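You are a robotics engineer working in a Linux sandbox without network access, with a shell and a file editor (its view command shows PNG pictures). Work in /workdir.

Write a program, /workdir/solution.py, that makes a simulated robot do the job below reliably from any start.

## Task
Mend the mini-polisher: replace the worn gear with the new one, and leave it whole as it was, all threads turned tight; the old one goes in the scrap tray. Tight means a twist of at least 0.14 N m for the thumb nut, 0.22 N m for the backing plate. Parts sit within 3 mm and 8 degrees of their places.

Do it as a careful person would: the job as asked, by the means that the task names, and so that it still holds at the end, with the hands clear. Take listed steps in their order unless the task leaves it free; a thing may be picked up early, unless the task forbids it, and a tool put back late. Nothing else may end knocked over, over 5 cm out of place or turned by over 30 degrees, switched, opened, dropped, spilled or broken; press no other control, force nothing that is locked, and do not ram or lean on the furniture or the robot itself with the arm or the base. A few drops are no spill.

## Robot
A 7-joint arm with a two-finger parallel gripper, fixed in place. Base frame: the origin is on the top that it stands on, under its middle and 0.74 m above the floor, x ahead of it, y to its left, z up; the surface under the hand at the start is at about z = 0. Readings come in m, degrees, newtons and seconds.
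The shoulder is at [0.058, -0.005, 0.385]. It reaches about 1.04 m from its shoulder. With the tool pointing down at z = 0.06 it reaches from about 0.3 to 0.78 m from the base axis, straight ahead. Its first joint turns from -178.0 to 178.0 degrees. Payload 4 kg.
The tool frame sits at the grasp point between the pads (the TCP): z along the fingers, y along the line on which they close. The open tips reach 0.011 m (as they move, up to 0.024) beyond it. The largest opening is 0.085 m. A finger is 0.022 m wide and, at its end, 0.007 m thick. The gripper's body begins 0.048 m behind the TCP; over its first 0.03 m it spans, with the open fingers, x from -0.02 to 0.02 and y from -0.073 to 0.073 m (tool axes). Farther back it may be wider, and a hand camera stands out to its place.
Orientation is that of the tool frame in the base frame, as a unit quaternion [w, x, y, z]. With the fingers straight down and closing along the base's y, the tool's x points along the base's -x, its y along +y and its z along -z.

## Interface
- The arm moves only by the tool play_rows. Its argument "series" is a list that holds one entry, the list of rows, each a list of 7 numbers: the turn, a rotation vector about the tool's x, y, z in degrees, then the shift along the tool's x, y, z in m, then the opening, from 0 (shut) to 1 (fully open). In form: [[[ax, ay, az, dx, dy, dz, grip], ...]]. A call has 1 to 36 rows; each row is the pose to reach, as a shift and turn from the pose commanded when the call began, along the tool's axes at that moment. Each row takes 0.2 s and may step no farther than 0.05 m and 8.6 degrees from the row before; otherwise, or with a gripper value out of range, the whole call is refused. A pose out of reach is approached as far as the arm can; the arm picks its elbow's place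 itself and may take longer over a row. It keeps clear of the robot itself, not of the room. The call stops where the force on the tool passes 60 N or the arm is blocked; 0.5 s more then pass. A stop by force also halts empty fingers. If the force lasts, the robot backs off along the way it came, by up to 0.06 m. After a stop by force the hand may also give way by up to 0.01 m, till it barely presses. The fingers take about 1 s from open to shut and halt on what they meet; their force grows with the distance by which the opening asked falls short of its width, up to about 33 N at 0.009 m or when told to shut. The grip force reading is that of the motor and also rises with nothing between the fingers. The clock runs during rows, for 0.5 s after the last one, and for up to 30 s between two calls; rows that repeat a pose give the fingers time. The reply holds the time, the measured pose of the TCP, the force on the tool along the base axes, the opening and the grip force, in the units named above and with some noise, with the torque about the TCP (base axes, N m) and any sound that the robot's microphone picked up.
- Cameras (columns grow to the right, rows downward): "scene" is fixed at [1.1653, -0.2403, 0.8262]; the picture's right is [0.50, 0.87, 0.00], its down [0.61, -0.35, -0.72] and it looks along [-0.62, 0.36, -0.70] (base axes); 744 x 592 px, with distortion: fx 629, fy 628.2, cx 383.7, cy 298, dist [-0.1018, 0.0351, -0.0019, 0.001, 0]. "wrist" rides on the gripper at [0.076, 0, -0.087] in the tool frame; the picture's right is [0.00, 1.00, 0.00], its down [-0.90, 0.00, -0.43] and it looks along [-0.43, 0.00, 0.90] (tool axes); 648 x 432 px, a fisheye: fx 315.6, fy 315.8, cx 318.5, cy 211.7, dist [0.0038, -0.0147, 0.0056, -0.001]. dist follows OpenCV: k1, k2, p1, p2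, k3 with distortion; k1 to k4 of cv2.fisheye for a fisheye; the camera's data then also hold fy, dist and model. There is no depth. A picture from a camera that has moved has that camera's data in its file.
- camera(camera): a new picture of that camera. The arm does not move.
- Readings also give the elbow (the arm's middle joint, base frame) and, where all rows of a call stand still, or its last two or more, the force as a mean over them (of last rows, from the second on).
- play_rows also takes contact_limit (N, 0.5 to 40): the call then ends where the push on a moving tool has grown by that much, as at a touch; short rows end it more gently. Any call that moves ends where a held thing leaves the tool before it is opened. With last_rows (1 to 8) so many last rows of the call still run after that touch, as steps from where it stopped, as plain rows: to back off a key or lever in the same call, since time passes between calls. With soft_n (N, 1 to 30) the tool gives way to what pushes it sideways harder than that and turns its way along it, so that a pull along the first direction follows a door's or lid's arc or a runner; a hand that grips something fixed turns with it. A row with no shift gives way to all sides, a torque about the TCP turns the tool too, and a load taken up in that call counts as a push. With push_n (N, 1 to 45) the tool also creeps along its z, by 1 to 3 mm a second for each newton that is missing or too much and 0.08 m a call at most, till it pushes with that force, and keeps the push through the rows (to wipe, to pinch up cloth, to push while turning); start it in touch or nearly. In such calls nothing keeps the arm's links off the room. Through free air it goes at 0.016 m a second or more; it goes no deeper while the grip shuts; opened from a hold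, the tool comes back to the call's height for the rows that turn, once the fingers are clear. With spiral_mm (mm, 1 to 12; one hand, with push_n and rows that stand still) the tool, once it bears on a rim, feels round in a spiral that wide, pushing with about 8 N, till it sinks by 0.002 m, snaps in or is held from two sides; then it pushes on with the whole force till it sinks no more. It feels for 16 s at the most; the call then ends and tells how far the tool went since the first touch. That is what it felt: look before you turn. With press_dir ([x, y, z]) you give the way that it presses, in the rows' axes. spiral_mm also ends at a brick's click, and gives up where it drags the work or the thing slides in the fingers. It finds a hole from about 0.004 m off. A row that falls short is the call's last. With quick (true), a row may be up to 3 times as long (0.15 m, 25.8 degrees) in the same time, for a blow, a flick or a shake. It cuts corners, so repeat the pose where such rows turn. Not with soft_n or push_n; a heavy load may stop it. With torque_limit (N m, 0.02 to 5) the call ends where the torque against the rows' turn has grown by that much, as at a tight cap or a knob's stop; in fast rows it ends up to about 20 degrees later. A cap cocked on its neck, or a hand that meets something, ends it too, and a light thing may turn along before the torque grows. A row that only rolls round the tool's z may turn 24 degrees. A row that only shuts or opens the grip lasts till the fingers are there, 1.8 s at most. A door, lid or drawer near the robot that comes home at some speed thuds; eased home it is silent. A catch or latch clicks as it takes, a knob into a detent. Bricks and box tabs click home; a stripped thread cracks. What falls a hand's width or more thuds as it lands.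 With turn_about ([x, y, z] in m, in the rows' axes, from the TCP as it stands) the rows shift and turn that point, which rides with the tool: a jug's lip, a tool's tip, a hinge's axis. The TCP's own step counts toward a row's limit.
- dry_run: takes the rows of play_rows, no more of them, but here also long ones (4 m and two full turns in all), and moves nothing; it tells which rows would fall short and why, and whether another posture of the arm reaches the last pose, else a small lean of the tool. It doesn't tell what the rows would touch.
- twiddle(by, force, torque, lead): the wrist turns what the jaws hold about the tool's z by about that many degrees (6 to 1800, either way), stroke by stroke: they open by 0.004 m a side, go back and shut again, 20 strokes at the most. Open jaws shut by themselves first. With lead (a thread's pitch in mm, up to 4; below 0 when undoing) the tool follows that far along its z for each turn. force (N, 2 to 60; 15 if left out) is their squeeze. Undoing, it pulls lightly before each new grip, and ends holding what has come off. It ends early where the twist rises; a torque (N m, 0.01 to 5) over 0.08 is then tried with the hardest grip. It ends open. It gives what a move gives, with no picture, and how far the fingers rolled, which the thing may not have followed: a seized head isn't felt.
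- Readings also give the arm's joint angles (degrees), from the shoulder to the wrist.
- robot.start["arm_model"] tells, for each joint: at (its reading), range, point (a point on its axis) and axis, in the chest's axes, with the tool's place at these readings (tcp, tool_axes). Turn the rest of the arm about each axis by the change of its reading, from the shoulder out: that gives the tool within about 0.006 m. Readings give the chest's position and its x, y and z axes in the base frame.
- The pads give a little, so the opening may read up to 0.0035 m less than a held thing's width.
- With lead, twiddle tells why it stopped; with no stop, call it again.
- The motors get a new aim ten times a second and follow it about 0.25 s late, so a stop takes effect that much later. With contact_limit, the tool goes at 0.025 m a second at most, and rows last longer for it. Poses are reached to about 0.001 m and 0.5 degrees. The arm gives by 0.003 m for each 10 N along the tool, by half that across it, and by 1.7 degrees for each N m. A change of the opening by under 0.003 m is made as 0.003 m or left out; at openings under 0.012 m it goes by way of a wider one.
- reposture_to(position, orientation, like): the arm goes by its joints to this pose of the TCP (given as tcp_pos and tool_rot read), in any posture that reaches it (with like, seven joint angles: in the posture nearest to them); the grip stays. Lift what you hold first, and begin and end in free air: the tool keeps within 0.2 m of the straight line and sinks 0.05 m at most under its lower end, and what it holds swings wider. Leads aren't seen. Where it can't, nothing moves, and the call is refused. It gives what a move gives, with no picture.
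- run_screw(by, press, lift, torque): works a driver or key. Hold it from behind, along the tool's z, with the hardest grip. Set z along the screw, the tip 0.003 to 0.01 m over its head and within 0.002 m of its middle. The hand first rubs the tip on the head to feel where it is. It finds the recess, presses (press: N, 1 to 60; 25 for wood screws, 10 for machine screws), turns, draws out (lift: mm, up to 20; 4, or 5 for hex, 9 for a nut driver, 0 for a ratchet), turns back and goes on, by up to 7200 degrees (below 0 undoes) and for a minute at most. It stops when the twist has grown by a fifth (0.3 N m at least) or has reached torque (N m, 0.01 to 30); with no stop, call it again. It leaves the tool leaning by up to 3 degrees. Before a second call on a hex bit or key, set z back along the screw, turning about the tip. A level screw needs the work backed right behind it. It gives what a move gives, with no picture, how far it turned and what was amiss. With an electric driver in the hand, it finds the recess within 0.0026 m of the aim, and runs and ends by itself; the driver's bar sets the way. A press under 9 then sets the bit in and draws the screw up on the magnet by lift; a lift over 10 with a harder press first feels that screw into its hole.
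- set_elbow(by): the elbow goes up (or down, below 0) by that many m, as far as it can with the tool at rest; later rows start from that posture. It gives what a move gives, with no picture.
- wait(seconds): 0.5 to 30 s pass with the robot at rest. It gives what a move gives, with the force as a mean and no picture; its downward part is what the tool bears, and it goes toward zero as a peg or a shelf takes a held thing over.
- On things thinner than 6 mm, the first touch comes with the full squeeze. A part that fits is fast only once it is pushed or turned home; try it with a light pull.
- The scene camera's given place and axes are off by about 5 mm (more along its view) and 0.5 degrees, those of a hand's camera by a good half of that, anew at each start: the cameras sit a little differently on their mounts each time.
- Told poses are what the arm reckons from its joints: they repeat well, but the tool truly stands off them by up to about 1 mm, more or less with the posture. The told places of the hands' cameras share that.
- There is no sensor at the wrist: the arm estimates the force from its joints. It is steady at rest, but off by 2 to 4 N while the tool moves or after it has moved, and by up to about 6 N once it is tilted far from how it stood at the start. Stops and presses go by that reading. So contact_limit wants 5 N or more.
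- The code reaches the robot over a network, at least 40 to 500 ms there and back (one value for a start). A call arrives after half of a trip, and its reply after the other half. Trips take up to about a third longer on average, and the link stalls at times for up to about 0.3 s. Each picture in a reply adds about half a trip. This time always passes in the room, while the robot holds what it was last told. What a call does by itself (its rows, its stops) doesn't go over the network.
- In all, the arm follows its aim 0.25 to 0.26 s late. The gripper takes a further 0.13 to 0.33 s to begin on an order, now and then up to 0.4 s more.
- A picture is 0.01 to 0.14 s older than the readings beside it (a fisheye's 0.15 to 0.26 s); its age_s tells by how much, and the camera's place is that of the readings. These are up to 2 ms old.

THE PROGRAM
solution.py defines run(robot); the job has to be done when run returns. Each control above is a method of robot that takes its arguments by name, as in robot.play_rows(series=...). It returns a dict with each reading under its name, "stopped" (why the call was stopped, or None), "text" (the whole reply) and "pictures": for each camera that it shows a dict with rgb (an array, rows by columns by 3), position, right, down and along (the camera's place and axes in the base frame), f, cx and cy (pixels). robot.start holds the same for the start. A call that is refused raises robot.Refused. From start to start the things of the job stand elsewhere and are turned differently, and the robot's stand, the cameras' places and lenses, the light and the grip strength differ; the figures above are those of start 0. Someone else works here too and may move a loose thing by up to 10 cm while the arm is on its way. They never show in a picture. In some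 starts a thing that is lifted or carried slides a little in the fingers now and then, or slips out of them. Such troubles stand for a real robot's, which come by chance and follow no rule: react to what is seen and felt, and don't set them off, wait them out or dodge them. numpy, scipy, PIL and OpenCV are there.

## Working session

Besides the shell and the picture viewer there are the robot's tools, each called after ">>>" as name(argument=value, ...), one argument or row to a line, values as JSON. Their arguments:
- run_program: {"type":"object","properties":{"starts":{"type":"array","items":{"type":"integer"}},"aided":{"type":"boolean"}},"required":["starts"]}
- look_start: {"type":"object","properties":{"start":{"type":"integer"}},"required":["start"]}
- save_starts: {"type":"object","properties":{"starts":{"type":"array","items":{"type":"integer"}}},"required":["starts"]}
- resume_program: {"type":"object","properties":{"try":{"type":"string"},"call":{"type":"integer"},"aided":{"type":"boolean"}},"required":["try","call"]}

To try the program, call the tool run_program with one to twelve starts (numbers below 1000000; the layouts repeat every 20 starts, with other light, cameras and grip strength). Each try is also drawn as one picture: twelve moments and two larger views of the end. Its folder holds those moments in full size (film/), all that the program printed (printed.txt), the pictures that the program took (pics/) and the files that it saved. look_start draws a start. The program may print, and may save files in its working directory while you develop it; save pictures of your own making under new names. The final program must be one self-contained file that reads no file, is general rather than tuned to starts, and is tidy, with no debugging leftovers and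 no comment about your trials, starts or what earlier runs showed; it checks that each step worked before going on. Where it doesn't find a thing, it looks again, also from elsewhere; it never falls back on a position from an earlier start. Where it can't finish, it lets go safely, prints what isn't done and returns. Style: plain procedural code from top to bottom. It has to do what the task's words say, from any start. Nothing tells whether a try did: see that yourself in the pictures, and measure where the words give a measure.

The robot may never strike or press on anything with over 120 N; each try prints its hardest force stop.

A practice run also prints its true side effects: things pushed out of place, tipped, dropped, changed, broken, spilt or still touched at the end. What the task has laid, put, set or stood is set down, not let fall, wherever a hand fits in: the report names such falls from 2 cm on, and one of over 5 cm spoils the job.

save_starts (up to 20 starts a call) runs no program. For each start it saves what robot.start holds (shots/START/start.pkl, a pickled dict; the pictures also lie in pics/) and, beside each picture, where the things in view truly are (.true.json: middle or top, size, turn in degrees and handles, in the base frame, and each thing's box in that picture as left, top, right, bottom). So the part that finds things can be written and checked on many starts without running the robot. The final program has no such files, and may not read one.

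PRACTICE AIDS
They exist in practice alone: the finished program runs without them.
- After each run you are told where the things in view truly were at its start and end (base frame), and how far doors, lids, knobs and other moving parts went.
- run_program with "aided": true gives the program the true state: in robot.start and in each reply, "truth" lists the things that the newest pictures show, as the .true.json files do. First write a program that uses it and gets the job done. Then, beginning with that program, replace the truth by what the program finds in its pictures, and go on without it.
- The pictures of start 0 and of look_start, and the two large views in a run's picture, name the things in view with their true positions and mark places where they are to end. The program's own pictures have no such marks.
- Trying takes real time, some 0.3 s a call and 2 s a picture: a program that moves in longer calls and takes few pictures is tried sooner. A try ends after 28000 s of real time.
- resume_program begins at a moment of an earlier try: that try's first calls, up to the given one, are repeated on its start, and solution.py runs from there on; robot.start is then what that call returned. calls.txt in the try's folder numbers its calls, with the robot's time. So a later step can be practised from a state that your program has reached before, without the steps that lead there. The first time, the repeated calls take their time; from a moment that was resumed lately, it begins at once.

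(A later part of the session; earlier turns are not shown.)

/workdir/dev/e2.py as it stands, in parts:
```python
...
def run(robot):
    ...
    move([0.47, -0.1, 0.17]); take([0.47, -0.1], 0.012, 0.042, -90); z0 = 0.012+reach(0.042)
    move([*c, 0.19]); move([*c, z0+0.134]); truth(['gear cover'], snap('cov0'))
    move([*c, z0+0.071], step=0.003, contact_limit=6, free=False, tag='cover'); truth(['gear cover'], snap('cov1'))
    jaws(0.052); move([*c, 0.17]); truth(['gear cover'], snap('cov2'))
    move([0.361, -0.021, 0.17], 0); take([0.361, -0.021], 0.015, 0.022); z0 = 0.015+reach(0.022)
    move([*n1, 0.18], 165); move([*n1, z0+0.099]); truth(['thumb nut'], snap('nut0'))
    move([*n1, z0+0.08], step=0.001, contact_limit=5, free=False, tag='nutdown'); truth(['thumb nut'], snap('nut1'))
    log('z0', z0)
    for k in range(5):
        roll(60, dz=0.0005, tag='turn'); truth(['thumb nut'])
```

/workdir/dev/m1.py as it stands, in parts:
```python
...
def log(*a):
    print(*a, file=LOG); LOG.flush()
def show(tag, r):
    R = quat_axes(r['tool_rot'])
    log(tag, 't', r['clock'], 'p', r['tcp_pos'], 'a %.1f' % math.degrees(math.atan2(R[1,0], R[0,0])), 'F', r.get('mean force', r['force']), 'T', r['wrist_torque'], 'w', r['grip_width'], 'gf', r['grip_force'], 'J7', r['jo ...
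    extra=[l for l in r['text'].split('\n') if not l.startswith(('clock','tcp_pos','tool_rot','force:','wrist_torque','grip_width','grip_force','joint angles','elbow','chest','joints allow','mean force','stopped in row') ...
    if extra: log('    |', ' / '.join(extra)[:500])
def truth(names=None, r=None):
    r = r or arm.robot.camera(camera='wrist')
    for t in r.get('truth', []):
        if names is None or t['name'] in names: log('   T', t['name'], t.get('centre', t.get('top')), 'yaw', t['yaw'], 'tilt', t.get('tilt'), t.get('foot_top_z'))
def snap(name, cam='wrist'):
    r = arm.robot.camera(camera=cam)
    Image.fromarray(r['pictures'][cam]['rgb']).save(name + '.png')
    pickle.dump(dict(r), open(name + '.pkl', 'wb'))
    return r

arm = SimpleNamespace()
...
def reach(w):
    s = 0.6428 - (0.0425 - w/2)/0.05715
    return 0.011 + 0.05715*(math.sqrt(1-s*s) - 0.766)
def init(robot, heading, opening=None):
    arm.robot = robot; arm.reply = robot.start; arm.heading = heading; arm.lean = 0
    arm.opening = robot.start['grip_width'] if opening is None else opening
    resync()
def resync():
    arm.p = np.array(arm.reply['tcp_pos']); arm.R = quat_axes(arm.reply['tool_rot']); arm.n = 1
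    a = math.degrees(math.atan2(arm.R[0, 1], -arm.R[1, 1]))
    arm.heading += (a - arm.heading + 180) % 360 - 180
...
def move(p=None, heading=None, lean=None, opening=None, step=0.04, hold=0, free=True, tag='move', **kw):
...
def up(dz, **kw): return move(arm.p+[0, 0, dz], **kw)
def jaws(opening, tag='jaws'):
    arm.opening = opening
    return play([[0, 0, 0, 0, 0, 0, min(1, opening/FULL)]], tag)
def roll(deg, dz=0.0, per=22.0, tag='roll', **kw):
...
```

View /tmp/m.png

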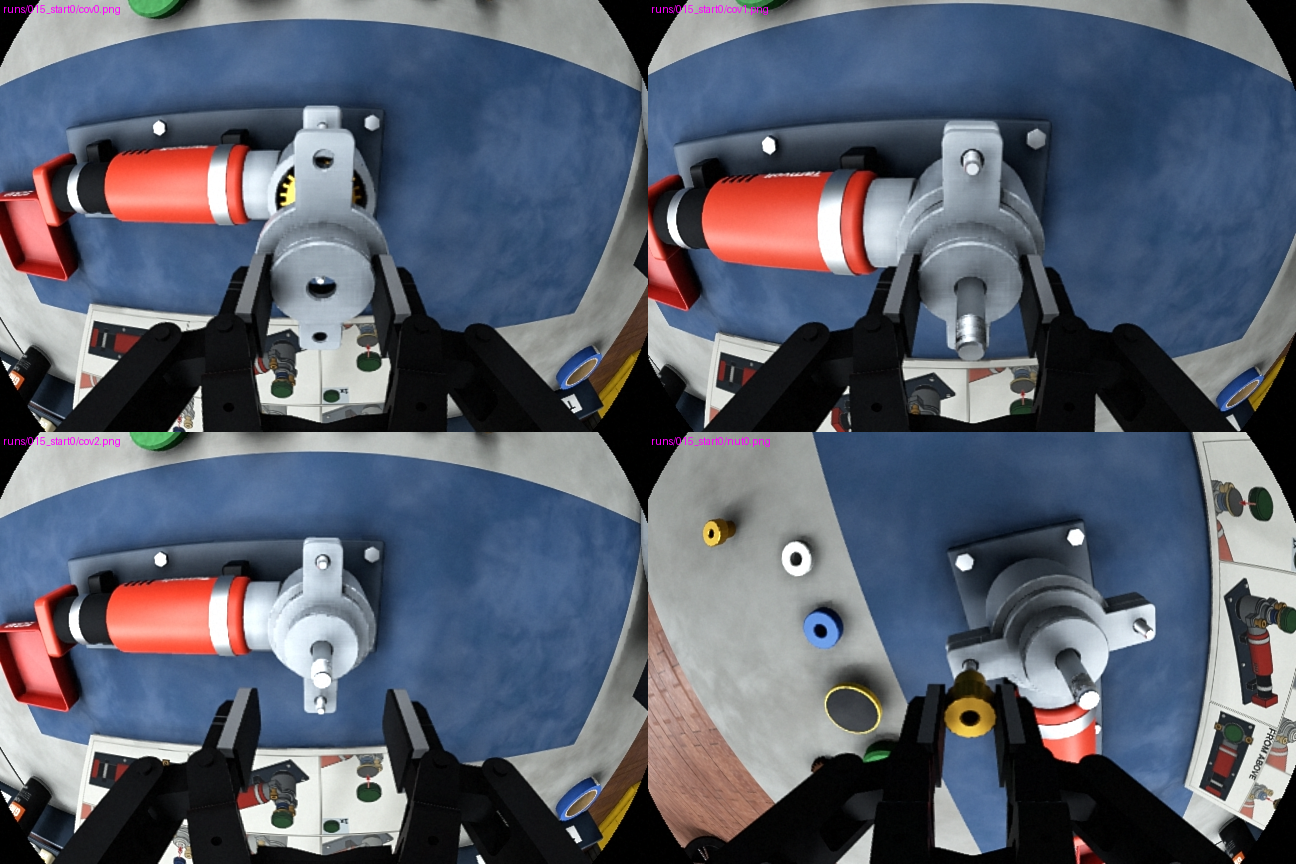

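```bash
cd /workdir; python3 - <<'EOF'
s=open('dev/e2.py').read()
i=s.index("    for k in range(5):\n        roll(60")
s=s[:i]+'''    roll(300, dz=0.001)
    def nut(): truth(['thumb nut'])
    for k in range(5):
        jaws(0.03); roll(-300); jaws(0); r = roll(300, dz=0.00083, torque_limit=0.1); nut()
        if r['stopped']: break
    jaws(0.03); roll(arm.heading-165); jaws(0)
    for k in range(30):
        r = roll(10, dz=0.00003, tag='t'); r = robot.wait(seconds=1); show('w', r); nut()
    jaws(0.03); nut()
    r = robot.twiddle(by=180, torque=0.2, lead=1); show('tw', r); log(r['text']); nut()
'''
open('dev/e2.py','w').write(s)
EOF
cat dev/m1.py dev/e2.py > solution.py
```

```text
(no output)
```

>>> resume_program(
  try="010_start0",
  call=202,
  aided=true,
)

```text
start 0: the program ran to its end; ended at 794 s after 174 calls; force stops 0; side effects: none; picture: runs/016_start0/film.png
truly, at the start (base frame, m): new gear middle [0.313, 0.261, 0.011], turned 82.0 degrees; gear cover middle [0.49, 0.14, 0.087], turned 0.0 degrees; grease seal middle [0.49, 0.14, 0.103], turned 0.0 degrees; dust collar middle [0.49, 0.14, 0.113], turned 0.0 degrees; foam pad middle [0.49, 0.14, 0.154], turned 0.0 degrees; thumb nut middle [0.49, 0.094, 0.096], turned 0.0 degrees; thumb nut middle [0.49, 0.186, 0.096], turned 0.0 degrees; backing plate middle [0.49, 0.14, 0.13], turned 0.0 degrees; scrap tray top [0.855, 0.21, 0.004], turned 0.0 degrees; leaflet middle [0.586, 0.409, 0.133], turned 2.0 degrees
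truly, at the end (base frame, m): gear cover middle [0.49, 0.14, 0.087], turned 0.0 degrees; grease seal middle [0.411, -0.02, 0.004], turned 1.0 degrees; dust collar middle [0.47, -0.021, 0.006], turned 0.0 degrees; foam pad middle [0.619, -0.02, 0.011], turned 0.0 degrees; thumb nut middle [0.49, 0.094, 0.099], turned -131.0 degrees; thumb nut middle [0.361, -0.081, 0.013], turned 75.0 degrees; backing plate middle [0.541, -0.021, 0.012], turned -45.0 degrees; worn gear middle [0.631, -0.1, 0.011], turned 0.0 degrees; scrap tray top [0.855, 0.21, 0.004], turned 0.0 degrees; leaflet middle [0.586, 0.409, 0.133], turned 2.0 degrees; scrap tray middle [0.855, 0.21, 0.015], turned 0.0 degrees
```

```bash
cd /workdir; sed -n '/^z0/,$p' runs/016_start0/log.txt | grep -v "0.361, -0.081" | cut -c1-260
```

```text
z0 0.039132735340244446
roll t 625.6 p [0.49, 0.0944, 0.127] a -135.1 F [-1.1, -1.8, 0.5] T [0.08, 0.03, -0.07] w 0.0212 gf 32.1 J7 -97.9 
jaws t 627.2 p [0.4902, 0.0948, 0.1271] a -135.0 F [-0.5, -0.14, 0.32] T [0.06, 0.03, -0.12] w 0.0304 gf 0.1 J7 -98.0 
roll t 632.1 p [0.4903, 0.0945, 0.1267] a 165.3 F [0.8, -0.2, 0.5] T [0.13, 0.14, 0.01] w 0.0304 gf 0.1 J7 101.9 
jaws t 634.0 p [0.4901, 0.0945, 0.1267] a 165.1 F [0.78, -0.45, 0.52] T [0.15, 0.23, 0.04] w 0.0212 gf 33.1 J7 101.8 
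roll t 639.6 p [0.4902, 0.0946, 0.1257] a -135.0 F [3.5, 0.4, -0.5] T [0.12, 0.17, -0.01] w 0.0212 gf 32.8 J7 -97.2 
   T thumb nut [0.49, 0.094, 0.1] yaw 0.0 tilt 0 [0.087, 0.113]
jaws t 642.7 p [0.4891, 0.0945, 0.1259] a -135.0 F [0.62, 0.5, -1.47] T [-0.05, 0.07, -0.06] w 0.0304 gf 0.1 J7 -97.2 
roll t 647.6 p [0.4901, 0.0943, 0.1264] a 164.9 F [0.5, -0.2, -0.9] T [0.11, 0.09, -0.09] w 0.0304 gf 0.2 J7 101.2 
jaws t 649.5 p [0.4899, 0.0945, 0.1261] a 165.1 F [0.56, -0.27, -0.62] T [0.04, 0.16, -0.1] w 0.0212 gf 32.4 J7 101.2 
roll t 650.9 p [0.4899, 0.0943, 0.126] a 151.6 F [0.9, 0.0, 0.6] T [-0.05, 0.01, -0.17] w 0.0212 gf 32.7 J7 93.7 stopped in row 2: the torque grew by the amount asked; the c
   T thumb nut [0.49, 0.094, 0.1] yaw -13.0 tilt 0 [0.087, 0.113]
jaws t 653.3 p [0.4899, 0.0943, 0.1259] a 151.8 F [0.16, 0.45, 0.22] T [0.0, 0.03, -0.15] w 0.0304 gf 0.1 J7 93.8 
roll t 654.5 p [0.4903, 0.094, 0.1265] a 165.2 F [0.1, 0.2, 0.0] T [0.02, 0.12, -0.07] w 0.0304 gf 0.1 J7 105.3 
jaws t 656.3 p [0.4904, 0.0943, 0.1265] a 165.1 F [0.55, 0.76, 0.22] T [0.05, 0.17, -0.15] w 0.022 gf 33.0 J7 105.3 
t t 657.5 p [0.4903, 0.0941, 0.1264] a 155.2 F [0.4, -1.5, -0.6] T [0.17, -0.01, -0.16] w 0.022 gf 33.3 J7 96.8 
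w t 659.4 p [0.4903, 0.0941, 0.1264] a 155.2 F [-0.03, -1.73, -0.81] T [0.14, 0.04, -0.17] w 0.022 gf 32.8 J7 96.9 
   T thumb nut [0.49, 0.094, 0.1] yaw -23.0 tilt 0 [0.087, 0.113]
t t 661.2 p [0.4902, 0.0939, 0.1264] a 145.3 F [0.1, 0.5, -0.6] T [-0.01, 0.06, -0.11] w 0.022 gf 33.0 J7 88.6 
w t 663.2 p [0.4902, 0.0939, 0.1264] a 145.4 F [-0.22, 0.23, -0.7] T [-0.02, 0.01, -0.13] w 0.022 gf 33.2 J7 88.7 
   T thumb nut [0.49, 0.094, 0.1] yaw -33.0 tilt 0 [0.087, 0.113]
t t 665.1 p [0.4901, 0.0938, 0.1264] a 135.1 F [1.6, -1.0, -0.2] T [0.16, 0.3, -0.06] w 0.022 gf 33.1 J7 80.1 
w t 667.0 p [0.4901, 0.0938, 0.1264] a 135.1 F [1.44, -0.9, -0.27] T [0.23, 0.29, -0.1] w 0.022 gf 33.1 J7 80.2 
   T thumb nut [0.49, 0.094, 0.1] yaw -43.0 tilt 0 [0.087, 0.113]
t t 668.9 p [0.4899, 0.0937, 0.1261] a 125.2 F [-0.5, -0.8, -1.6] T [0.07, -0.01, -0.11] w 0.022 gf 32.5 J7 72.1 
w t 670.8 p [0.4899, 0.0937, 0.1261] a 125.2 F [-0.6, -0.59, -1.4] T [0.06, 0.0, -0.12] w 0.022 gf 32.6 J7 72.1 
   T thumb nut [0.49, 0.094, 0.1] yaw -53.0 tilt 0 [0.087, 0.113]
t t 672.8 p [0.4898, 0.0936, 0.1261] a 115.2 F [-2.1, -2.2, 1.5] T [0.21, 0.27, -0.07] w 0.022 gf 32.7 J7 64.1 
w t 674.8 p [0.4898, 0.0936, 0.1261] a 115.1 F [-1.96, -1.85, 0.83] T [0.16, 0.28, -0.06] w 0.022 gf 33.1 J7 64.1 
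   T thumb nut [0.49, 0.094, 0.1] yaw -63.0 tilt 0 [0.087, 0.113]
t t 676.7 p [0.4896, 0.0935, 0.1261] a 105.2 F [-0.5, -2.3, -0.8] T [0.2, 0.25, -0.12] w 0.022 gf 32.6 J7 56.2 
w t 678.8 p [0.4896, 0.0935, 0.1261] a 105.2 F [-0.52, -2.25, -0.86] T [0.16, 0.24, -0.13] w 0.022 gf 33.4 J7 56.1 
   T thumb nut [0.49, 0.094, 0.1] yaw -73.0 tilt 0 [0.087, 0.113]
t t 680.7 p [0.4894, 0.0935, 0.126] a 95.3 F [-1.4, -2.5, -1.0] T [0.25, 0.14, -0.11] w 0.022 gf 32.7 J7 48.4 
w t 682.6 p [0.4894, 0.0935, 0.126] a 95.3 F [-1.61, -2.5, -0.95] T [0.23, 0.13, -0.12] w 0.022 gf 32.1 J7 48.3 
   T thumb nut [0.49, 0.094, 0.1] yaw -83.0 tilt 0 [0.087, 0.113]
t t 684.5 p [0.4894, 0.0936, 0.126] a 85.1 F [-1.3, -2.4, 0.0] T [0.19, 0.15, 0.01] w 0.022 gf 32.9 J7 40.3 
w t 686.4 p [0.4894, 0.0937, 0.126] a 84.9 F [-1.58, -2.4, -0.22] T [0.18, 0.09, -0.01] w 0.022 gf 32.4 J7 40.2 
   T thumb nut [0.49, 0.094, 0.1] yaw -93.0 tilt 0 [0.087, 0.113]
t t 688.4 p [0.4894, 0.0937, 0.1259] a 75.0 F [-1.7, -1.4, -0.7] T [0.09, 0.01, -0.13] w 0.022 gf 33.0 J7 33.1 
w t 690.4 p [0.4894, 0.0937, 0.1259] a 75.0 F [-1.64, -1.04, -0.41] T [0.01, 0.01, -0.14] w 0.022 gf 33.0 J7 33.1 
   T thumb nut [0.49, 0.094, 0.1] yaw -103.0 tilt 0 [0.087, 0.113]
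t t 692.3 p [0.4892, 0.0938, 0.1259] a 65.0 F [-0.7, -1.9, -0.1] T [-0.11, 0.1, 0.04] w 0.022 gf 32.6 J7 23.9 
w t 694.4 p [0.4892, 0.0938, 0.1259] a 65.0 F [-0.72, -1.71, -0.29] T [-0.19, 0.02, 0.02] w 0.022 gf 33.6 J7 23.7 
   T thumb nut [0.49, 0.094, 0.1] yaw -113.0 tilt 0 [0.087, 0.113]
t t 696.2 p [0.4891, 0.0938, 0.1259] a 55.3 F [-2.5, -1.8, 0.3] T [-0.01, 0.19, -0.13] w 0.022 gf 32.7 J7 16.7 
w t 698.3 p [0.4891, 0.0939, 0.1259] a 55.3 F [-2.4, -1.54, 0.18] T [-0.06, 0.2, -0.15] w 0.022 gf 33.2 J7 16.5 
   T thumb nut [0.49, 0.094, 0.1] yaw -123.0 tilt 0 [0.087, 0.113]
t t 700.1 p [0.489, 0.0939, 0.1258] a 45.5 F [-2.2, -1.4, -0.2] T [0.11, 0.3, -0.02] w 0.022 gf 33.4 J7 9.5 
w t 702.1 p [0.489, 0.0939, 0.1258] a 45.5 F [-2.15, -1.4, -0.15] T [0.1, 0.32, -0.02] w 0.022 gf 33.1 J7 9.5 
   T thumb nut [0.49, 0.094, 0.1] yaw -132.0 tilt 0 [0.087, 0.113]
t t 704.0 p [0.4889, 0.094, 0.1258] a 35.3 F [-2.2, -0.8, 0.4] T [0.0, 0.26, -0.04] w 0.022 gf 33.0 J7 2.3 
w t 706.1 p [0.4889, 0.094, 0.1258] a 35.3 F [-2.19, -0.84, 0.47] T [0.01, 0.26, -0.04] w 0.022 gf 32.2 J7 2.3 
   T thumb nut [0.49, 0.094, 0.1] yaw -142.0 tilt 0 [0.087, 0.113]
t t 708.0 p [0.4889, 0.0941, 0.1257] a 25.2 F [-3.0, -1.6, 0.4] T [-0.03, 0.13, -0.07] w 0.022 gf 33.3 J7 -4.8 
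w t 710.0 p [0.4889, 0.0941, 0.1257] a 25.2 F [-3.1, -1.54, 0.27] T [-0.06, 0.12, -0.07] w 0.022 gf 32.8 J7 -4.8 
   T thumb nut [0.49, 0.094, 0.1] yaw -152.0 tilt 0 [0.087, 0.113]
t t 711.9 p [0.4889, 0.0943, 0.1257] a 15.1 F [-2.7, -1.8, -0.4] T [0.0, 0.07, -0.14] w 0.022 gf 32.7 J7 -11.8 
w t 713.8 p [0.4889, 0.0943, 0.1257] a 15.1 F [-2.87, -1.81, -0.26] T [0.0, 0.04, -0.14] w 0.022 gf 32.4 J7 -11.8 
   T thumb nut [0.49, 0.094, 0.1] yaw -162.0 tilt 0 [0.087, 0.113]
t t 715.6 p [0.4888, 0.0945, 0.1257] a 5.0 F [-2.5, -1.2, 0.1] T [0.19, 0.28, -0.1] w 0.022 gf 33.4 J7 -19.0 
w t 717.7 p [0.4888, 0.0945, 0.1257] a 5.0 F [-2.39, -1.34, 0.13] T [0.18, 0.25, -0.1] w 0.022 gf 32.8 J7 -19.0 
   T thumb nut [0.49, 0.094, 0.1] yaw -172.0 tilt 0 [0.087, 0.113]
t t 719.6 p [0.4889, 0.0946, 0.1256] a -4.8 F [-2.5, -2.0, -0.6] T [0.07, 0.16, -0.05] w 0.022 gf 33.1 J7 -25.8 
w t 721.6 p [0.4889, 0.0946, 0.1256] a -4.9 F [-1.85, -0.88, -0.86] T [0.07, 0.3, -0.04] w 0.022 gf 32.7 J7 -25.9 
   T thumb nut [0.49, 0.094, 0.1] yaw 178.0 tilt 0 [0.087, 0.113]
t t 723.6 p [0.4889, 0.0947, 0.1256] a -14.8 F [-2.4, 0.6, 0.5] T [0.14, 0.2, 0.0] w 0.022 gf 32.9 J7 -32.8 
w t 725.5 p [0.4889, 0.0947, 0.1256] a -14.8 F [-2.4, 0.55, 0.77] T [0.09, 0.17, 0.0] w 0.022 gf 33.1 J7 -32.7 
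   T thumb nut [0.49, 0.094, 0.1] yaw 168.0 tilt 0 [0.087, 0.113]
t t 727.4 p [0.489, 0.0948, 0.1256] a -24.5 F [-2.1, -0.2, 0.0] T [0.16, 0.24, 0.0] w 0.022 gf 33.0 J7 -39.4 
w t 729.4 p [0.489, 0.0948, 0.1256] a -24.8 F [-2.02, -0.42, 0.36] T [0.29, 0.22, -0.02] w 0.022 gf 33.2 J7 -39.4 
   T thumb nut [0.49, 0.094, 0.1] yaw 158.0 tilt 0 [0.087, 0.113]
t t 731.3 p [0.4889, 0.0949, 0.1255] a -34.7 F [-3.1, -0.2, -1.6] T [0.36, -0.01, -0.2] w 0.022 gf 32.8 J7 -46.4 
w t 733.2 p [0.4889, 0.0949, 0.1255] a -34.7 F [-3.23, -0.19, -1.39] T [0.34, 0.0, -0.2] w 0.022 gf 33.0 J7 -46.4 
   T thumb nut [0.49, 0.094, 0.1] yaw 148.0 tilt 0 [0.087, 0.113]
t t 735.0 p [0.489, 0.0949, 0.1255] a -44.9 F [-2.7, 0.2, -1.0] T [0.24, 0.13, -0.03] w 0.022 gf 33.2 J7 -53.5 
w t 737.0 p [0.489, 0.0949, 0.1255] a -44.9 F [-2.73, 0.08, -0.83] T [0.21, 0.11, -0.03] w 0.022 gf 33.1 J7 -53.5 
   T thumb nut [0.49, 0.094, 0.1] yaw 138.0 tilt 0 [0.087, 0.113]
t t 738.7 p [0.4892, 0.095, 0.1255] a -54.9 F [-2.7, 0.1, -0.1] T [0.15, 0.07, 0.02] w 0.022 gf 32.5 J7 -60.3 
w t 740.8 p [0.4892, 0.0949, 0.1255] a -55.0 F [-2.71, -0.11, -0.28] T [0.23, 0.05, 0.0] w 0.022 gf 32.6 J7 -60.2 
   T thumb nut [0.49, 0.094, 0.1] yaw 128.0 tilt 0 [0.087, 0.113]
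t t 742.6 p [0.4893, 0.0951, 0.1254] a -64.9 F [-4.0, 0.2, 0.5] T [0.2, 0.16, 0.05] w 0.022 gf 32.7 J7 -67.4 
w t 744.5 p [0.4893, 0.0951, 0.1254] a -64.9 F [-3.62, 0.25, -0.06] T [0.19, 0.17, 0.02] w 0.022 gf 32.6 J7 -67.5 
   T thumb nut [0.49, 0.094, 0.1] yaw 118.0 tilt 0 [0.087, 0.113]
t t 746.5 p [0.4894, 0.095, 0.1254] a -74.7 F [-3.9, 0.2, -0.7] T [0.12, -0.02, 0.03] w 0.022 gf 33.2 J7 -74.1 
w t 748.4 p [0.4894, 0.095, 0.1254] a -74.7 F [-4.05, 0.28, -0.69] T [0.11, -0.06, 0.02] w 0.022 gf 33.1 J7 -74.1 
   T thumb nut [0.49, 0.094, 0.1] yaw 109.0 tilt 0 [0.087, 0.113]
t t 750.5 p [0.4897, 0.0952, 0.1255] a -84.7 F [-1.5, 0.7, -0.4] T [0.18, 0.23, -0.07] w 0.022 gf 32.7 J7 -81.4 
w t 752.6 p [0.4897, 0.0951, 0.1255] a -84.9 F [-1.61, 0.78, -0.3] T [0.17, 0.17, -0.1] w 0.022 gf 33.0 J7 -81.4 
   T thumb nut [0.49, 0.094, 0.1] yaw 99.0 tilt 0 [0.087, 0.113]
t t 754.5 p [0.4898, 0.0951, 0.1254] a -94.6 F [-2.5, 0.0, 0.4] T [0.0, 0.22, 0.05] w 0.022 gf 33.0 J7 -88.2 
w t 756.5 p [0.4898, 0.0951, 0.1254] a -94.6 F [-2.62, 0.03, 0.01] T [-0.01, 0.19, 0.03] w 0.022 gf 33.1 J7 -88.2 
   T thumb nut [0.49, 0.094, 0.1] yaw 89.0 tilt 0 [0.087, 0.113]
t t 758.4 p [0.4899, 0.0951, 0.1254] a -104.6 F [-1.1, 1.5, -0.2] T [0.22, 0.02, -0.05] w 0.022 gf 32.8 J7 -95.4 
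w t 760.5 p [0.4899, 0.095, 0.1254] a -104.6 F [-0.69, 2.0, -0.26] T [0.23, 0.01, -0.05] w 0.022 gf 32.8 J7 -95.4 
   T thumb nut [0.49, 0.094, 0.1] yaw 79.0 tilt 0 [0.087, 0.113]
t t 762.4 p [0.4901, 0.095, 0.1254] a -114.7 F [0.4, 2.1, -0.1] T [0.16, 0.12, -0.07] w 0.022 gf 33.0 J7 -103.0 
w t 764.4 p [0.4901, 0.095, 0.1254] a -114.9 F [0.74, 2.13, -0.27] T [0.16, 0.14, -0.1] w 0.022 gf 32.3 J7 -103.1 
   T thumb nut [0.49, 0.094, 0.1] yaw 69.0 tilt 0 [0.087, 0.113]
t t 766.4 p [0.4901, 0.0949, 0.1253] a -124.7 F [2.1, 2.1, -0.2] T [0.1, 0.18, -0.16] w 0.022 gf 32.8 J7 -110.1 
w t 768.4 p [0.4901, 0.0949, 0.1253] a -124.7 F [2.17, 2.08, -0.13] T [0.13, 0.19, -0.16] w 0.022 gf 32.4 J7 -110.0 
   T thumb nut [0.49, 0.094, 0.1] yaw 59.0 tilt 0 [0.086, 0.113]
t t 770.3 p [0.4902, 0.0946, 0.1254] a -134.8 F [2.5, 2.2, -1.2] T [0.06, 0.08, -0.03] w 0.022 gf 32.7 J7 -117.6 
w t 772.2 p [0.4902, 0.0946, 0.1254] a -134.8 F [2.38, 2.38, -1.35] T [0.06, 0.05, -0.03] w 0.022 gf 32.8 J7 -117.6 
   T thumb nut [0.49, 0.094, 0.099] yaw 49.0 tilt 0 [0.086, 0.112]
jaws t 774.9 p [0.4897, 0.0937, 0.126] a -134.8 F [0.55, 1.04, -1.86] T [-0.12, 0.02, -0.09] w 0.0296 gf 0.1 J7 -117.5 
   T thumb nut [0.49, 0.094, 0.099] yaw 49.0 tilt 0 [0.086, 0.112]
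tw t 793.1 p [0.4897, 0.0939, 0.1257] a 165.1 F [-0.02, 0.39, -0.48] T [-0.03, 0.0, -0.04] w 0.0328 gf 0.1 J7 -162.1 
    | fingers rolled: 180.0 / strokes: 2
clock: 793.1
tcp_pos: [0.4897, 0.0939, 0.1257]
tool_rot: [0.002, 0.13, 0.991, 0.002]
force: [0.0, 0.3, -0.2]
mean force: [-0.02, 0.39, -0.48]
wrist_torque: [-0.03, 0.0, -0.04]
grip_width: 0.0328
grip_force: 0.1
joint angles: [41.9, 48.4, 46.2, 109.1, -50.1, 45.0, -162.1]
elbow: [0.3009, 0.2061, 0.6611]
chest position: [-0.0, -0.0, 0.3849]
chest axes: [[1.0, 0.0, 0.0], [0.0, 1.0, 0.0], [0.0, 0.0, 1.0]]
fingers rolled: 180.0
strokes: 2
   T thumb nut [0.49, 0.094, 0.099] yaw -131.0 tilt 0 [0.086, 0.112]
```

```bash
cd /workdir; tail -5 runs/016_start0/calls.txt | cut -c1-200; head -3 runs/016_start0/calls.txt | cut -c1-200; cat > dev/e3.py <<'EOF'
def run(robot):
    init(robot, 165)
    def nut(): truth(['thumb nut'])
    log(robot.start.keys())
    r = robot.twiddle(by=1500, torque=0.18, lead=1, force=30); show('tw', r); log(r['text']); nut()
    r = robot.twiddle(by=200, torque=0.18, lead=1, force=30); show('tw', r); log(r['text']); nut()
    r = robot.twiddle(by=200, torque=0.25, lead=1, force=30); show('tw', r); log(r['text']); nut()
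    r = robot.twiddle(by=200, torque=0.4, lead=1, force=30); show('tw', r); log(r['text']); nut()
    arm.reply = r; resync(); arm.opening = 0.03
    jaws(0)
    for k in range(6):
        roll(15); nut()
EOF
cat dev/m1.py dev/e3.py > solution.py
```

```text
372 772.6 s camera
373 774.9 s play_rows
374 775.4 s camera
375 793.1 s twiddle
376 793.6 s camera
1 3.3 s play_rows
2 5.5 s play_rows
3 6.9 s play_rows
```

>>> resume_program(
  try="016_start0",
  call=375,
  aided=true,
)

```text
start 0: the program ran to its end; ended at 939 s after 21 calls; force stops 0; side effects: mini nut0 is still touched; picture: runs/017_start0/film.png
truly, at the start (base frame, m): new gear middle [0.313, 0.261, 0.011], turned 82.0 degrees; gear cover middle [0.49, 0.14, 0.087], turned 0.0 degrees; grease seal middle [0.49, 0.14, 0.103], turned 0.0 degrees; dust collar middle [0.49, 0.14, 0.113], turned 0.0 degrees; foam pad middle [0.49, 0.14, 0.154], turned 0.0 degrees; thumb nut middle [0.49, 0.094, 0.096], turned 0.0 degrees; thumb nut middle [0.49, 0.186, 0.096], turned 0.0 degrees; backing plate middle [0.49, 0.14, 0.13], turned 0.0 degrees; scrap tray top [0.855, 0.21, 0.004], turned 0.0 degrees; leaflet middle [0.586, 0.409, 0.133], turned 2.0 degrees
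truly, at the end (base frame, m): gear cover middle [0.49, 0.14, 0.087], turned 0.0 degrees; grease seal middle [0.411, -0.02, 0.004], turned 1.0 degrees; dust collar middle [0.47, -0.021, 0.006], turned 0.0 degrees; foam pad middle [0.619, -0.02, 0.011], turned 0.0 degrees; thumb nut middle [0.49, 0.094, 0.096], turned -127.0 degrees; thumb nut middle [0.361, -0.081, 0.013], turned 75.0 degrees; backing plate middle [0.541, -0.021, 0.012], turned -45.0 degrees; worn gear middle [0.631, -0.1, 0.011], turned 0.0 degrees; scrap tray top [0.855, 0.21, 0.004], turned 0.0 degrees; leaflet middle [0.586, 0.409, 0.133], turned 2.0 degrees; scrap tray middle [0.855, 0.21, 0.015], turned 0.0 degrees
```

```bash
cd /workdir; cat runs/017_start0/log.txt | grep -v "0.361, -0.081\|^chest\|^elbow\|^tool_rot\|^tcp_pos\|^force\|^clock\|^grip_\|^mean" | cut -c1-400
```

```text
dict_keys(['stopped', 'text', 'clock', 'tcp_pos', 'tool_rot', 'force', 'mean force', 'wrist_torque', 'grip_width', 'grip_force', 'joint angles', 'elbow', 'chest position', 'chest axes', 'fingers rolled', 'strokes', 'truth', 'pictures', 'arm_model'])
tw t 853.1 p [0.4896, 0.0941, 0.1244] a 154.8 F [0.11, 0.06, -1.57] T [0.07, 0.05, -0.11] w 0.0328 gf 0.1 J7 -169.1 
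    | fingers rolled: 730.0 / strokes: 5
wrist_torque: [0.07, 0.05, -0.11]
joint angles: [45.8, 51.1, 52.1, 109.4, -54.6, 47.9, -169.1]
fingers rolled: 730.0
strokes: 5
   T thumb nut [0.49, 0.094, 0.097] yaw -140.0 tilt 0 [0.084, 0.11]
tw t 883.6 p [0.4898, 0.0941, 0.1243] a -45.2 F [-0.41, 0.37, -0.46] T [0.05, 0.05, 0.0] w 0.0328 gf 0.0 J7 -44.0 
    | fingers rolled: 200.0 / strokes: 3
wrist_torque: [0.05, 0.05, 0.0]
joint angles: [20.9, 41.2, 12.4, 108.2, -14.9, 31.9, -44.0]
fingers rolled: 200.0
strokes: 3
   T thumb nut [0.49, 0.094, 0.096] yaw 21.0 tilt 0 [0.083, 0.109]
tw t 910.9 p [0.4894, 0.0943, 0.124] a -21.0 F [0.37, -0.54, -0.35] T [0.09, 0.15, -0.15] w 0.0335 gf 0.1 J7 -26.6 the twist at the wrist rose to the torque asked for
    | fingers rolled: 151.0 / strokes: 4 / stopped: the twist at the wrist rose to the torque asked for
wrist_torque: [0.09, 0.15, -0.15]
joint angles: [16.6, 40.9, 6.1, 108.2, -7.4, 31.0, -26.6]
fingers rolled: 151.0
strokes: 4
stopped: the twist at the wrist rose to the torque asked for
   T thumb nut [0.49, 0.094, 0.096] yaw -125.0 tilt 0 [0.083, 0.109]
tw t 925.0 p [0.4891, 0.0945, 0.1238] a -32.9 F [0.41, 0.54, -0.34] T [-0.05, 0.2, -0.06] w 0.0328 gf 0.1 J7 -35.0 the twist at the wrist rose to the torque asked for
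    | fingers rolled: 12.0 / strokes: 2 / stopped: the twist at the wrist rose to the torque asked for
wrist_torque: [-0.05, 0.2, -0.06]
joint angles: [18.9, 41.0, 9.4, 108.3, -11.3, 31.2, -35.0]
fingers rolled: 12.0
strokes: 2
stopped: the twist at the wrist rose to the torque asked for
   T thumb nut [0.49, 0.094, 0.096] yaw -126.0 tilt 0 [0.083, 0.109]
jaws t 927.5 p [0.4891, 0.0945, 0.1238] a -32.9 F [0.41, 0.52, -0.16] T [-0.06, 0.23, -0.22] w 0.022 gf 32.5 J7 -35.0 
roll t 928.7 p [0.4893, 0.0944, 0.1238] a -47.8 F [0.4, -1.3, 0.8] T [0.01, 0.21, 0.05] w 0.0216 gf 32.8 J7 -45.3 
   T thumb nut [0.49, 0.094, 0.096] yaw -126.0 tilt 0 [0.083, 0.109]
roll t 930.7 p [0.4891, 0.0947, 0.1238] a -62.3 F [0.7, 0.4, -0.1] T [-0.03, 0.12, 0.38] w 0.022 gf 32.8 J7 -55.7 
   T thumb nut [0.49, 0.094, 0.096] yaw -127.0 tilt 0 [0.083, 0.109]
roll t 932.5 p [0.4894, 0.0942, 0.1238] a -77.7 F [1.0, -0.8, -0.2] T [-0.05, 0.22, -0.01] w 0.0216 gf 33.0 J7 -66.7 
   T thumb nut [0.49, 0.094, 0.096] yaw -127.0 tilt 0 [0.083, 0.109]
roll t 934.5 p [0.4894, 0.095, 0.1239] a -92.4 F [1.8, 1.2, -0.8] T [0.03, 0.07, 0.24] w 0.022 gf 32.6 J7 -77.8 
   T thumb nut [0.49, 0.094, 0.096] yaw -127.0 tilt 0 [0.083, 0.109]
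roll t 936.4 p [0.4893, 0.0941, 0.1239] a -107.8 F [0.8, -1.2, -0.3] T [-0.14, 0.04, -0.11] w 0.0216 gf 32.8 J7 -89.2 
   T thumb nut [0.49, 0.094, 0.096] yaw -127.0 tilt 0 [0.083, 0.109]
roll t 938.3 p [0.4896, 0.0944, 0.124] a -122.2 F [0.5, -0.6, -0.5] T [0.05, -0.05, 0.32] w 0.022 gf 32.4 J7 -100.3 
   T thumb nut [0.49, 0.094, 0.096] yaw -127.0 tilt 0 [0.083, 0.109]
```

```bash
cd /workdir; cat > dev/e4.py <<'EOF'
off = np.array([-0.0002, 0.0009])
def take(xy, z, w, a=0, g=0):
    move([*(np.array(xy)+off), 0.1], a, opening=w+0.012); move([*(np.array(xy)+off), z+reach(w)]); jaws(g); move([arm.p[0], arm.p[1], 0.19])
def run(robot):
    init(robot, 165)
    c = np.array([0.4898, 0.1409]); n1 = c+[0, -0.046]; n2 = c+[0, 0.046]
    rad = np.array([0.43, 0.14, 0])/0.452
    log(arm.reply['joint angles'])
    up(0.06); log(arm.reply['joint angles'])
    arm.heading = -195
    roll(-195); log(arm.reply['joint angles'])
    def servo(dz, tag):
        lag = arm.reply['tcp_pos'][2]-arm.p[2]
        return move([*(c-rad[:2]*0.42*(lag-dz*0.5)), arm.p[2]+dz], hold=2, free=False, tag=tag)
    move([0.411, -0.02, 0.18]); take([0.411, -0.02], 0.001, 0.027); z0 = 0.001+reach(0.027)
    move([*c, 0.18]); move([*c, z0+0.134]); truth(['grease seal'], snap('s0'))
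    r = move([*c, z0+0.09], step=0.002, contact_limit=5, free=False, tag='enter')
    for i in range(12):
        r = servo(-0.004, 'push'); truth(['grease seal'])
        if r['mean force'][2] > 15: break
    move([*c, arm.reply['tcp_pos'][2]], free=False); jaws(0.037); move([*c, 0.17]); jaws(0.014)
    r = move([*c, 0.12], step=0.003, contact_limit=5, free=False, tag='touch')
    for i in range(12):
        r = servo(-0.004, 'press'); truth(['grease seal'])
        if r['mean force'][2] > 35: break
    move([*c, 0.18]); snap('s1')
    move([0.47, -0.021, 0.18]); take([0.47, -0.021], 0.0015, 0.032); z0 = 0.0015+reach(0.032)
    move([*c, 0.18]); move([*c, z0+0.134]); truth(['dust collar'], snap('c0'))
    r = move([*c, z0+0.1], step=0.002, contact_limit=6, free=False, tag='enter'); truth(['dust collar'])
    jaws(0.042); move([*c, 0.18]); snap('c1')
    move([0.541, -0.021, 0.18]); take([0.541, -0.021], 0.013, 0.05); z0 = 0.013+reach(0.05); log('z0', z0)
    move([*c, 0.19], 165); move([*c, z0+0.134]); truth(['backing plate'], snap('p0'))
    r = move([*c, z0+0.11], step=0.001, contact_limit=6, free=False, tag='enter'); truth(['backing plate'])
    roll(300, dz=0.0015); truth(['backing plate'])
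    for k in range(3):
        jaws(0.058); roll(-300); jaws(0); r = roll(300, dz=0.00125, torque_limit=0.25); truth(['backing plate'])
        if r['stopped']: break
    jaws(0.058)
    r = robot.twiddle(by=500, torque=0.35, lead=1.5, force=30); show('tw', r); truth(['backing plate'])
    arm.reply = r; resync(); jaws(0)
    for k in range(6):
        roll(5); truth(['backing plate'])
    jaws(0.06); move([*c, 0.21]); roll(arm.heading); snap('p1'); log(arm.reply['joint angles'])
    move([0.619, -0.02, 0.2]); take([0.619, -0.02], 0.004, 0.056, g=0.048); z0 = 0.004+reach(0.05)
    move([*c, 0.21]); move([*c, z0+0.148]); truth(['foam pad'], snap('f0'))
    r = move([*c, z0+0.135], step=0.001, contact_limit=6, free=False, tag='enter'); truth(['foam pad'])
    jaws(0.07); move([*c, 0.22]); truth(['foam pad'], snap('f1'))
    move([0.631, -0.1, 0.22]); take([0.631, -0.1], 0.0125, 0.022)
    move([0.631, -0.1, 0.24]); move([0.78, 0.2, 0.2], 15, lean=20); snap('t0')
    move([0.855, 0.21, 0.15], 15, lean=25); log(arm.reply['joint angles']); snap('t1')
    move([0.855, 0.21, 0.07]); log(arm.reply['joint angles']); snap('t2')
    move([0.855, 0.21, 0.03], step=0.002, contact_limit=5, free=False); truth(['worn gear'], snap('t3'))
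    jaws(0.04); up(0.1); truth(['worn gear'], snap('t4'))
EOF
cat dev/m1.py dev/e4.py > solution.py
```

```text
(no output)
```

>>> resume_program(
  try="016_start0",
  call=375,
  aided=true,
)

```text
start 0: the program ran to its end; ended at 1043 s after 138 calls; force stops 0; side effects: none; picture: runs/018_start0/film.png
truly, at the start (base frame, m): new gear middle [0.313, 0.261, 0.011], turned 82.0 degrees; gear cover middle [0.49, 0.14, 0.087], turned 0.0 degrees; grease seal middle [0.49, 0.14, 0.103], turned 0.0 degrees; dust collar middle [0.49, 0.14, 0.113], turned 0.0 degrees; foam pad middle [0.49, 0.14, 0.154], turned 0.0 degrees; thumb nut middle [0.49, 0.094, 0.096], turned 0.0 degrees; thumb nut middle [0.49, 0.186, 0.096], turned 0.0 degrees; backing plate middle [0.49, 0.14, 0.13], turned 0.0 degrees; scrap tray top [0.855, 0.21, 0.004], turned 0.0 degrees; leaflet middle [0.586, 0.409, 0.133], turned 2.0 degrees
truly, at the end (base frame, m): gear cover middle [0.49, 0.14, 0.087], turned 0.0 degrees; grease seal middle [0.49, 0.14, 0.103], turned 0.0 degrees; dust collar middle [0.49, 0.141, 0.113], turned 0.0 degrees; foam pad middle [0.49, 0.141, 0.153], turned 0.0 degrees; thumb nut middle [0.49, 0.094, 0.099], turned -131.0 degrees; thumb nut middle [0.361, -0.081, 0.013], turned 75.0 degrees; backing plate middle [0.49, 0.14, 0.13], turned 104.0 degrees; worn gear middle [0.867, 0.212, 0.015], turned 16.0 degrees; scrap tray top [0.855, 0.21, 0.004], turned 0.0 degrees; scrap tray middle [0.855, 0.21, 0.015], turned 0.0 degrees; leaflet middle [0.586, 0.409, 0.133], turned 2.0 degrees; aerosol can middle [1.07, 0.52, 0.104], turned 17.0 degrees
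```

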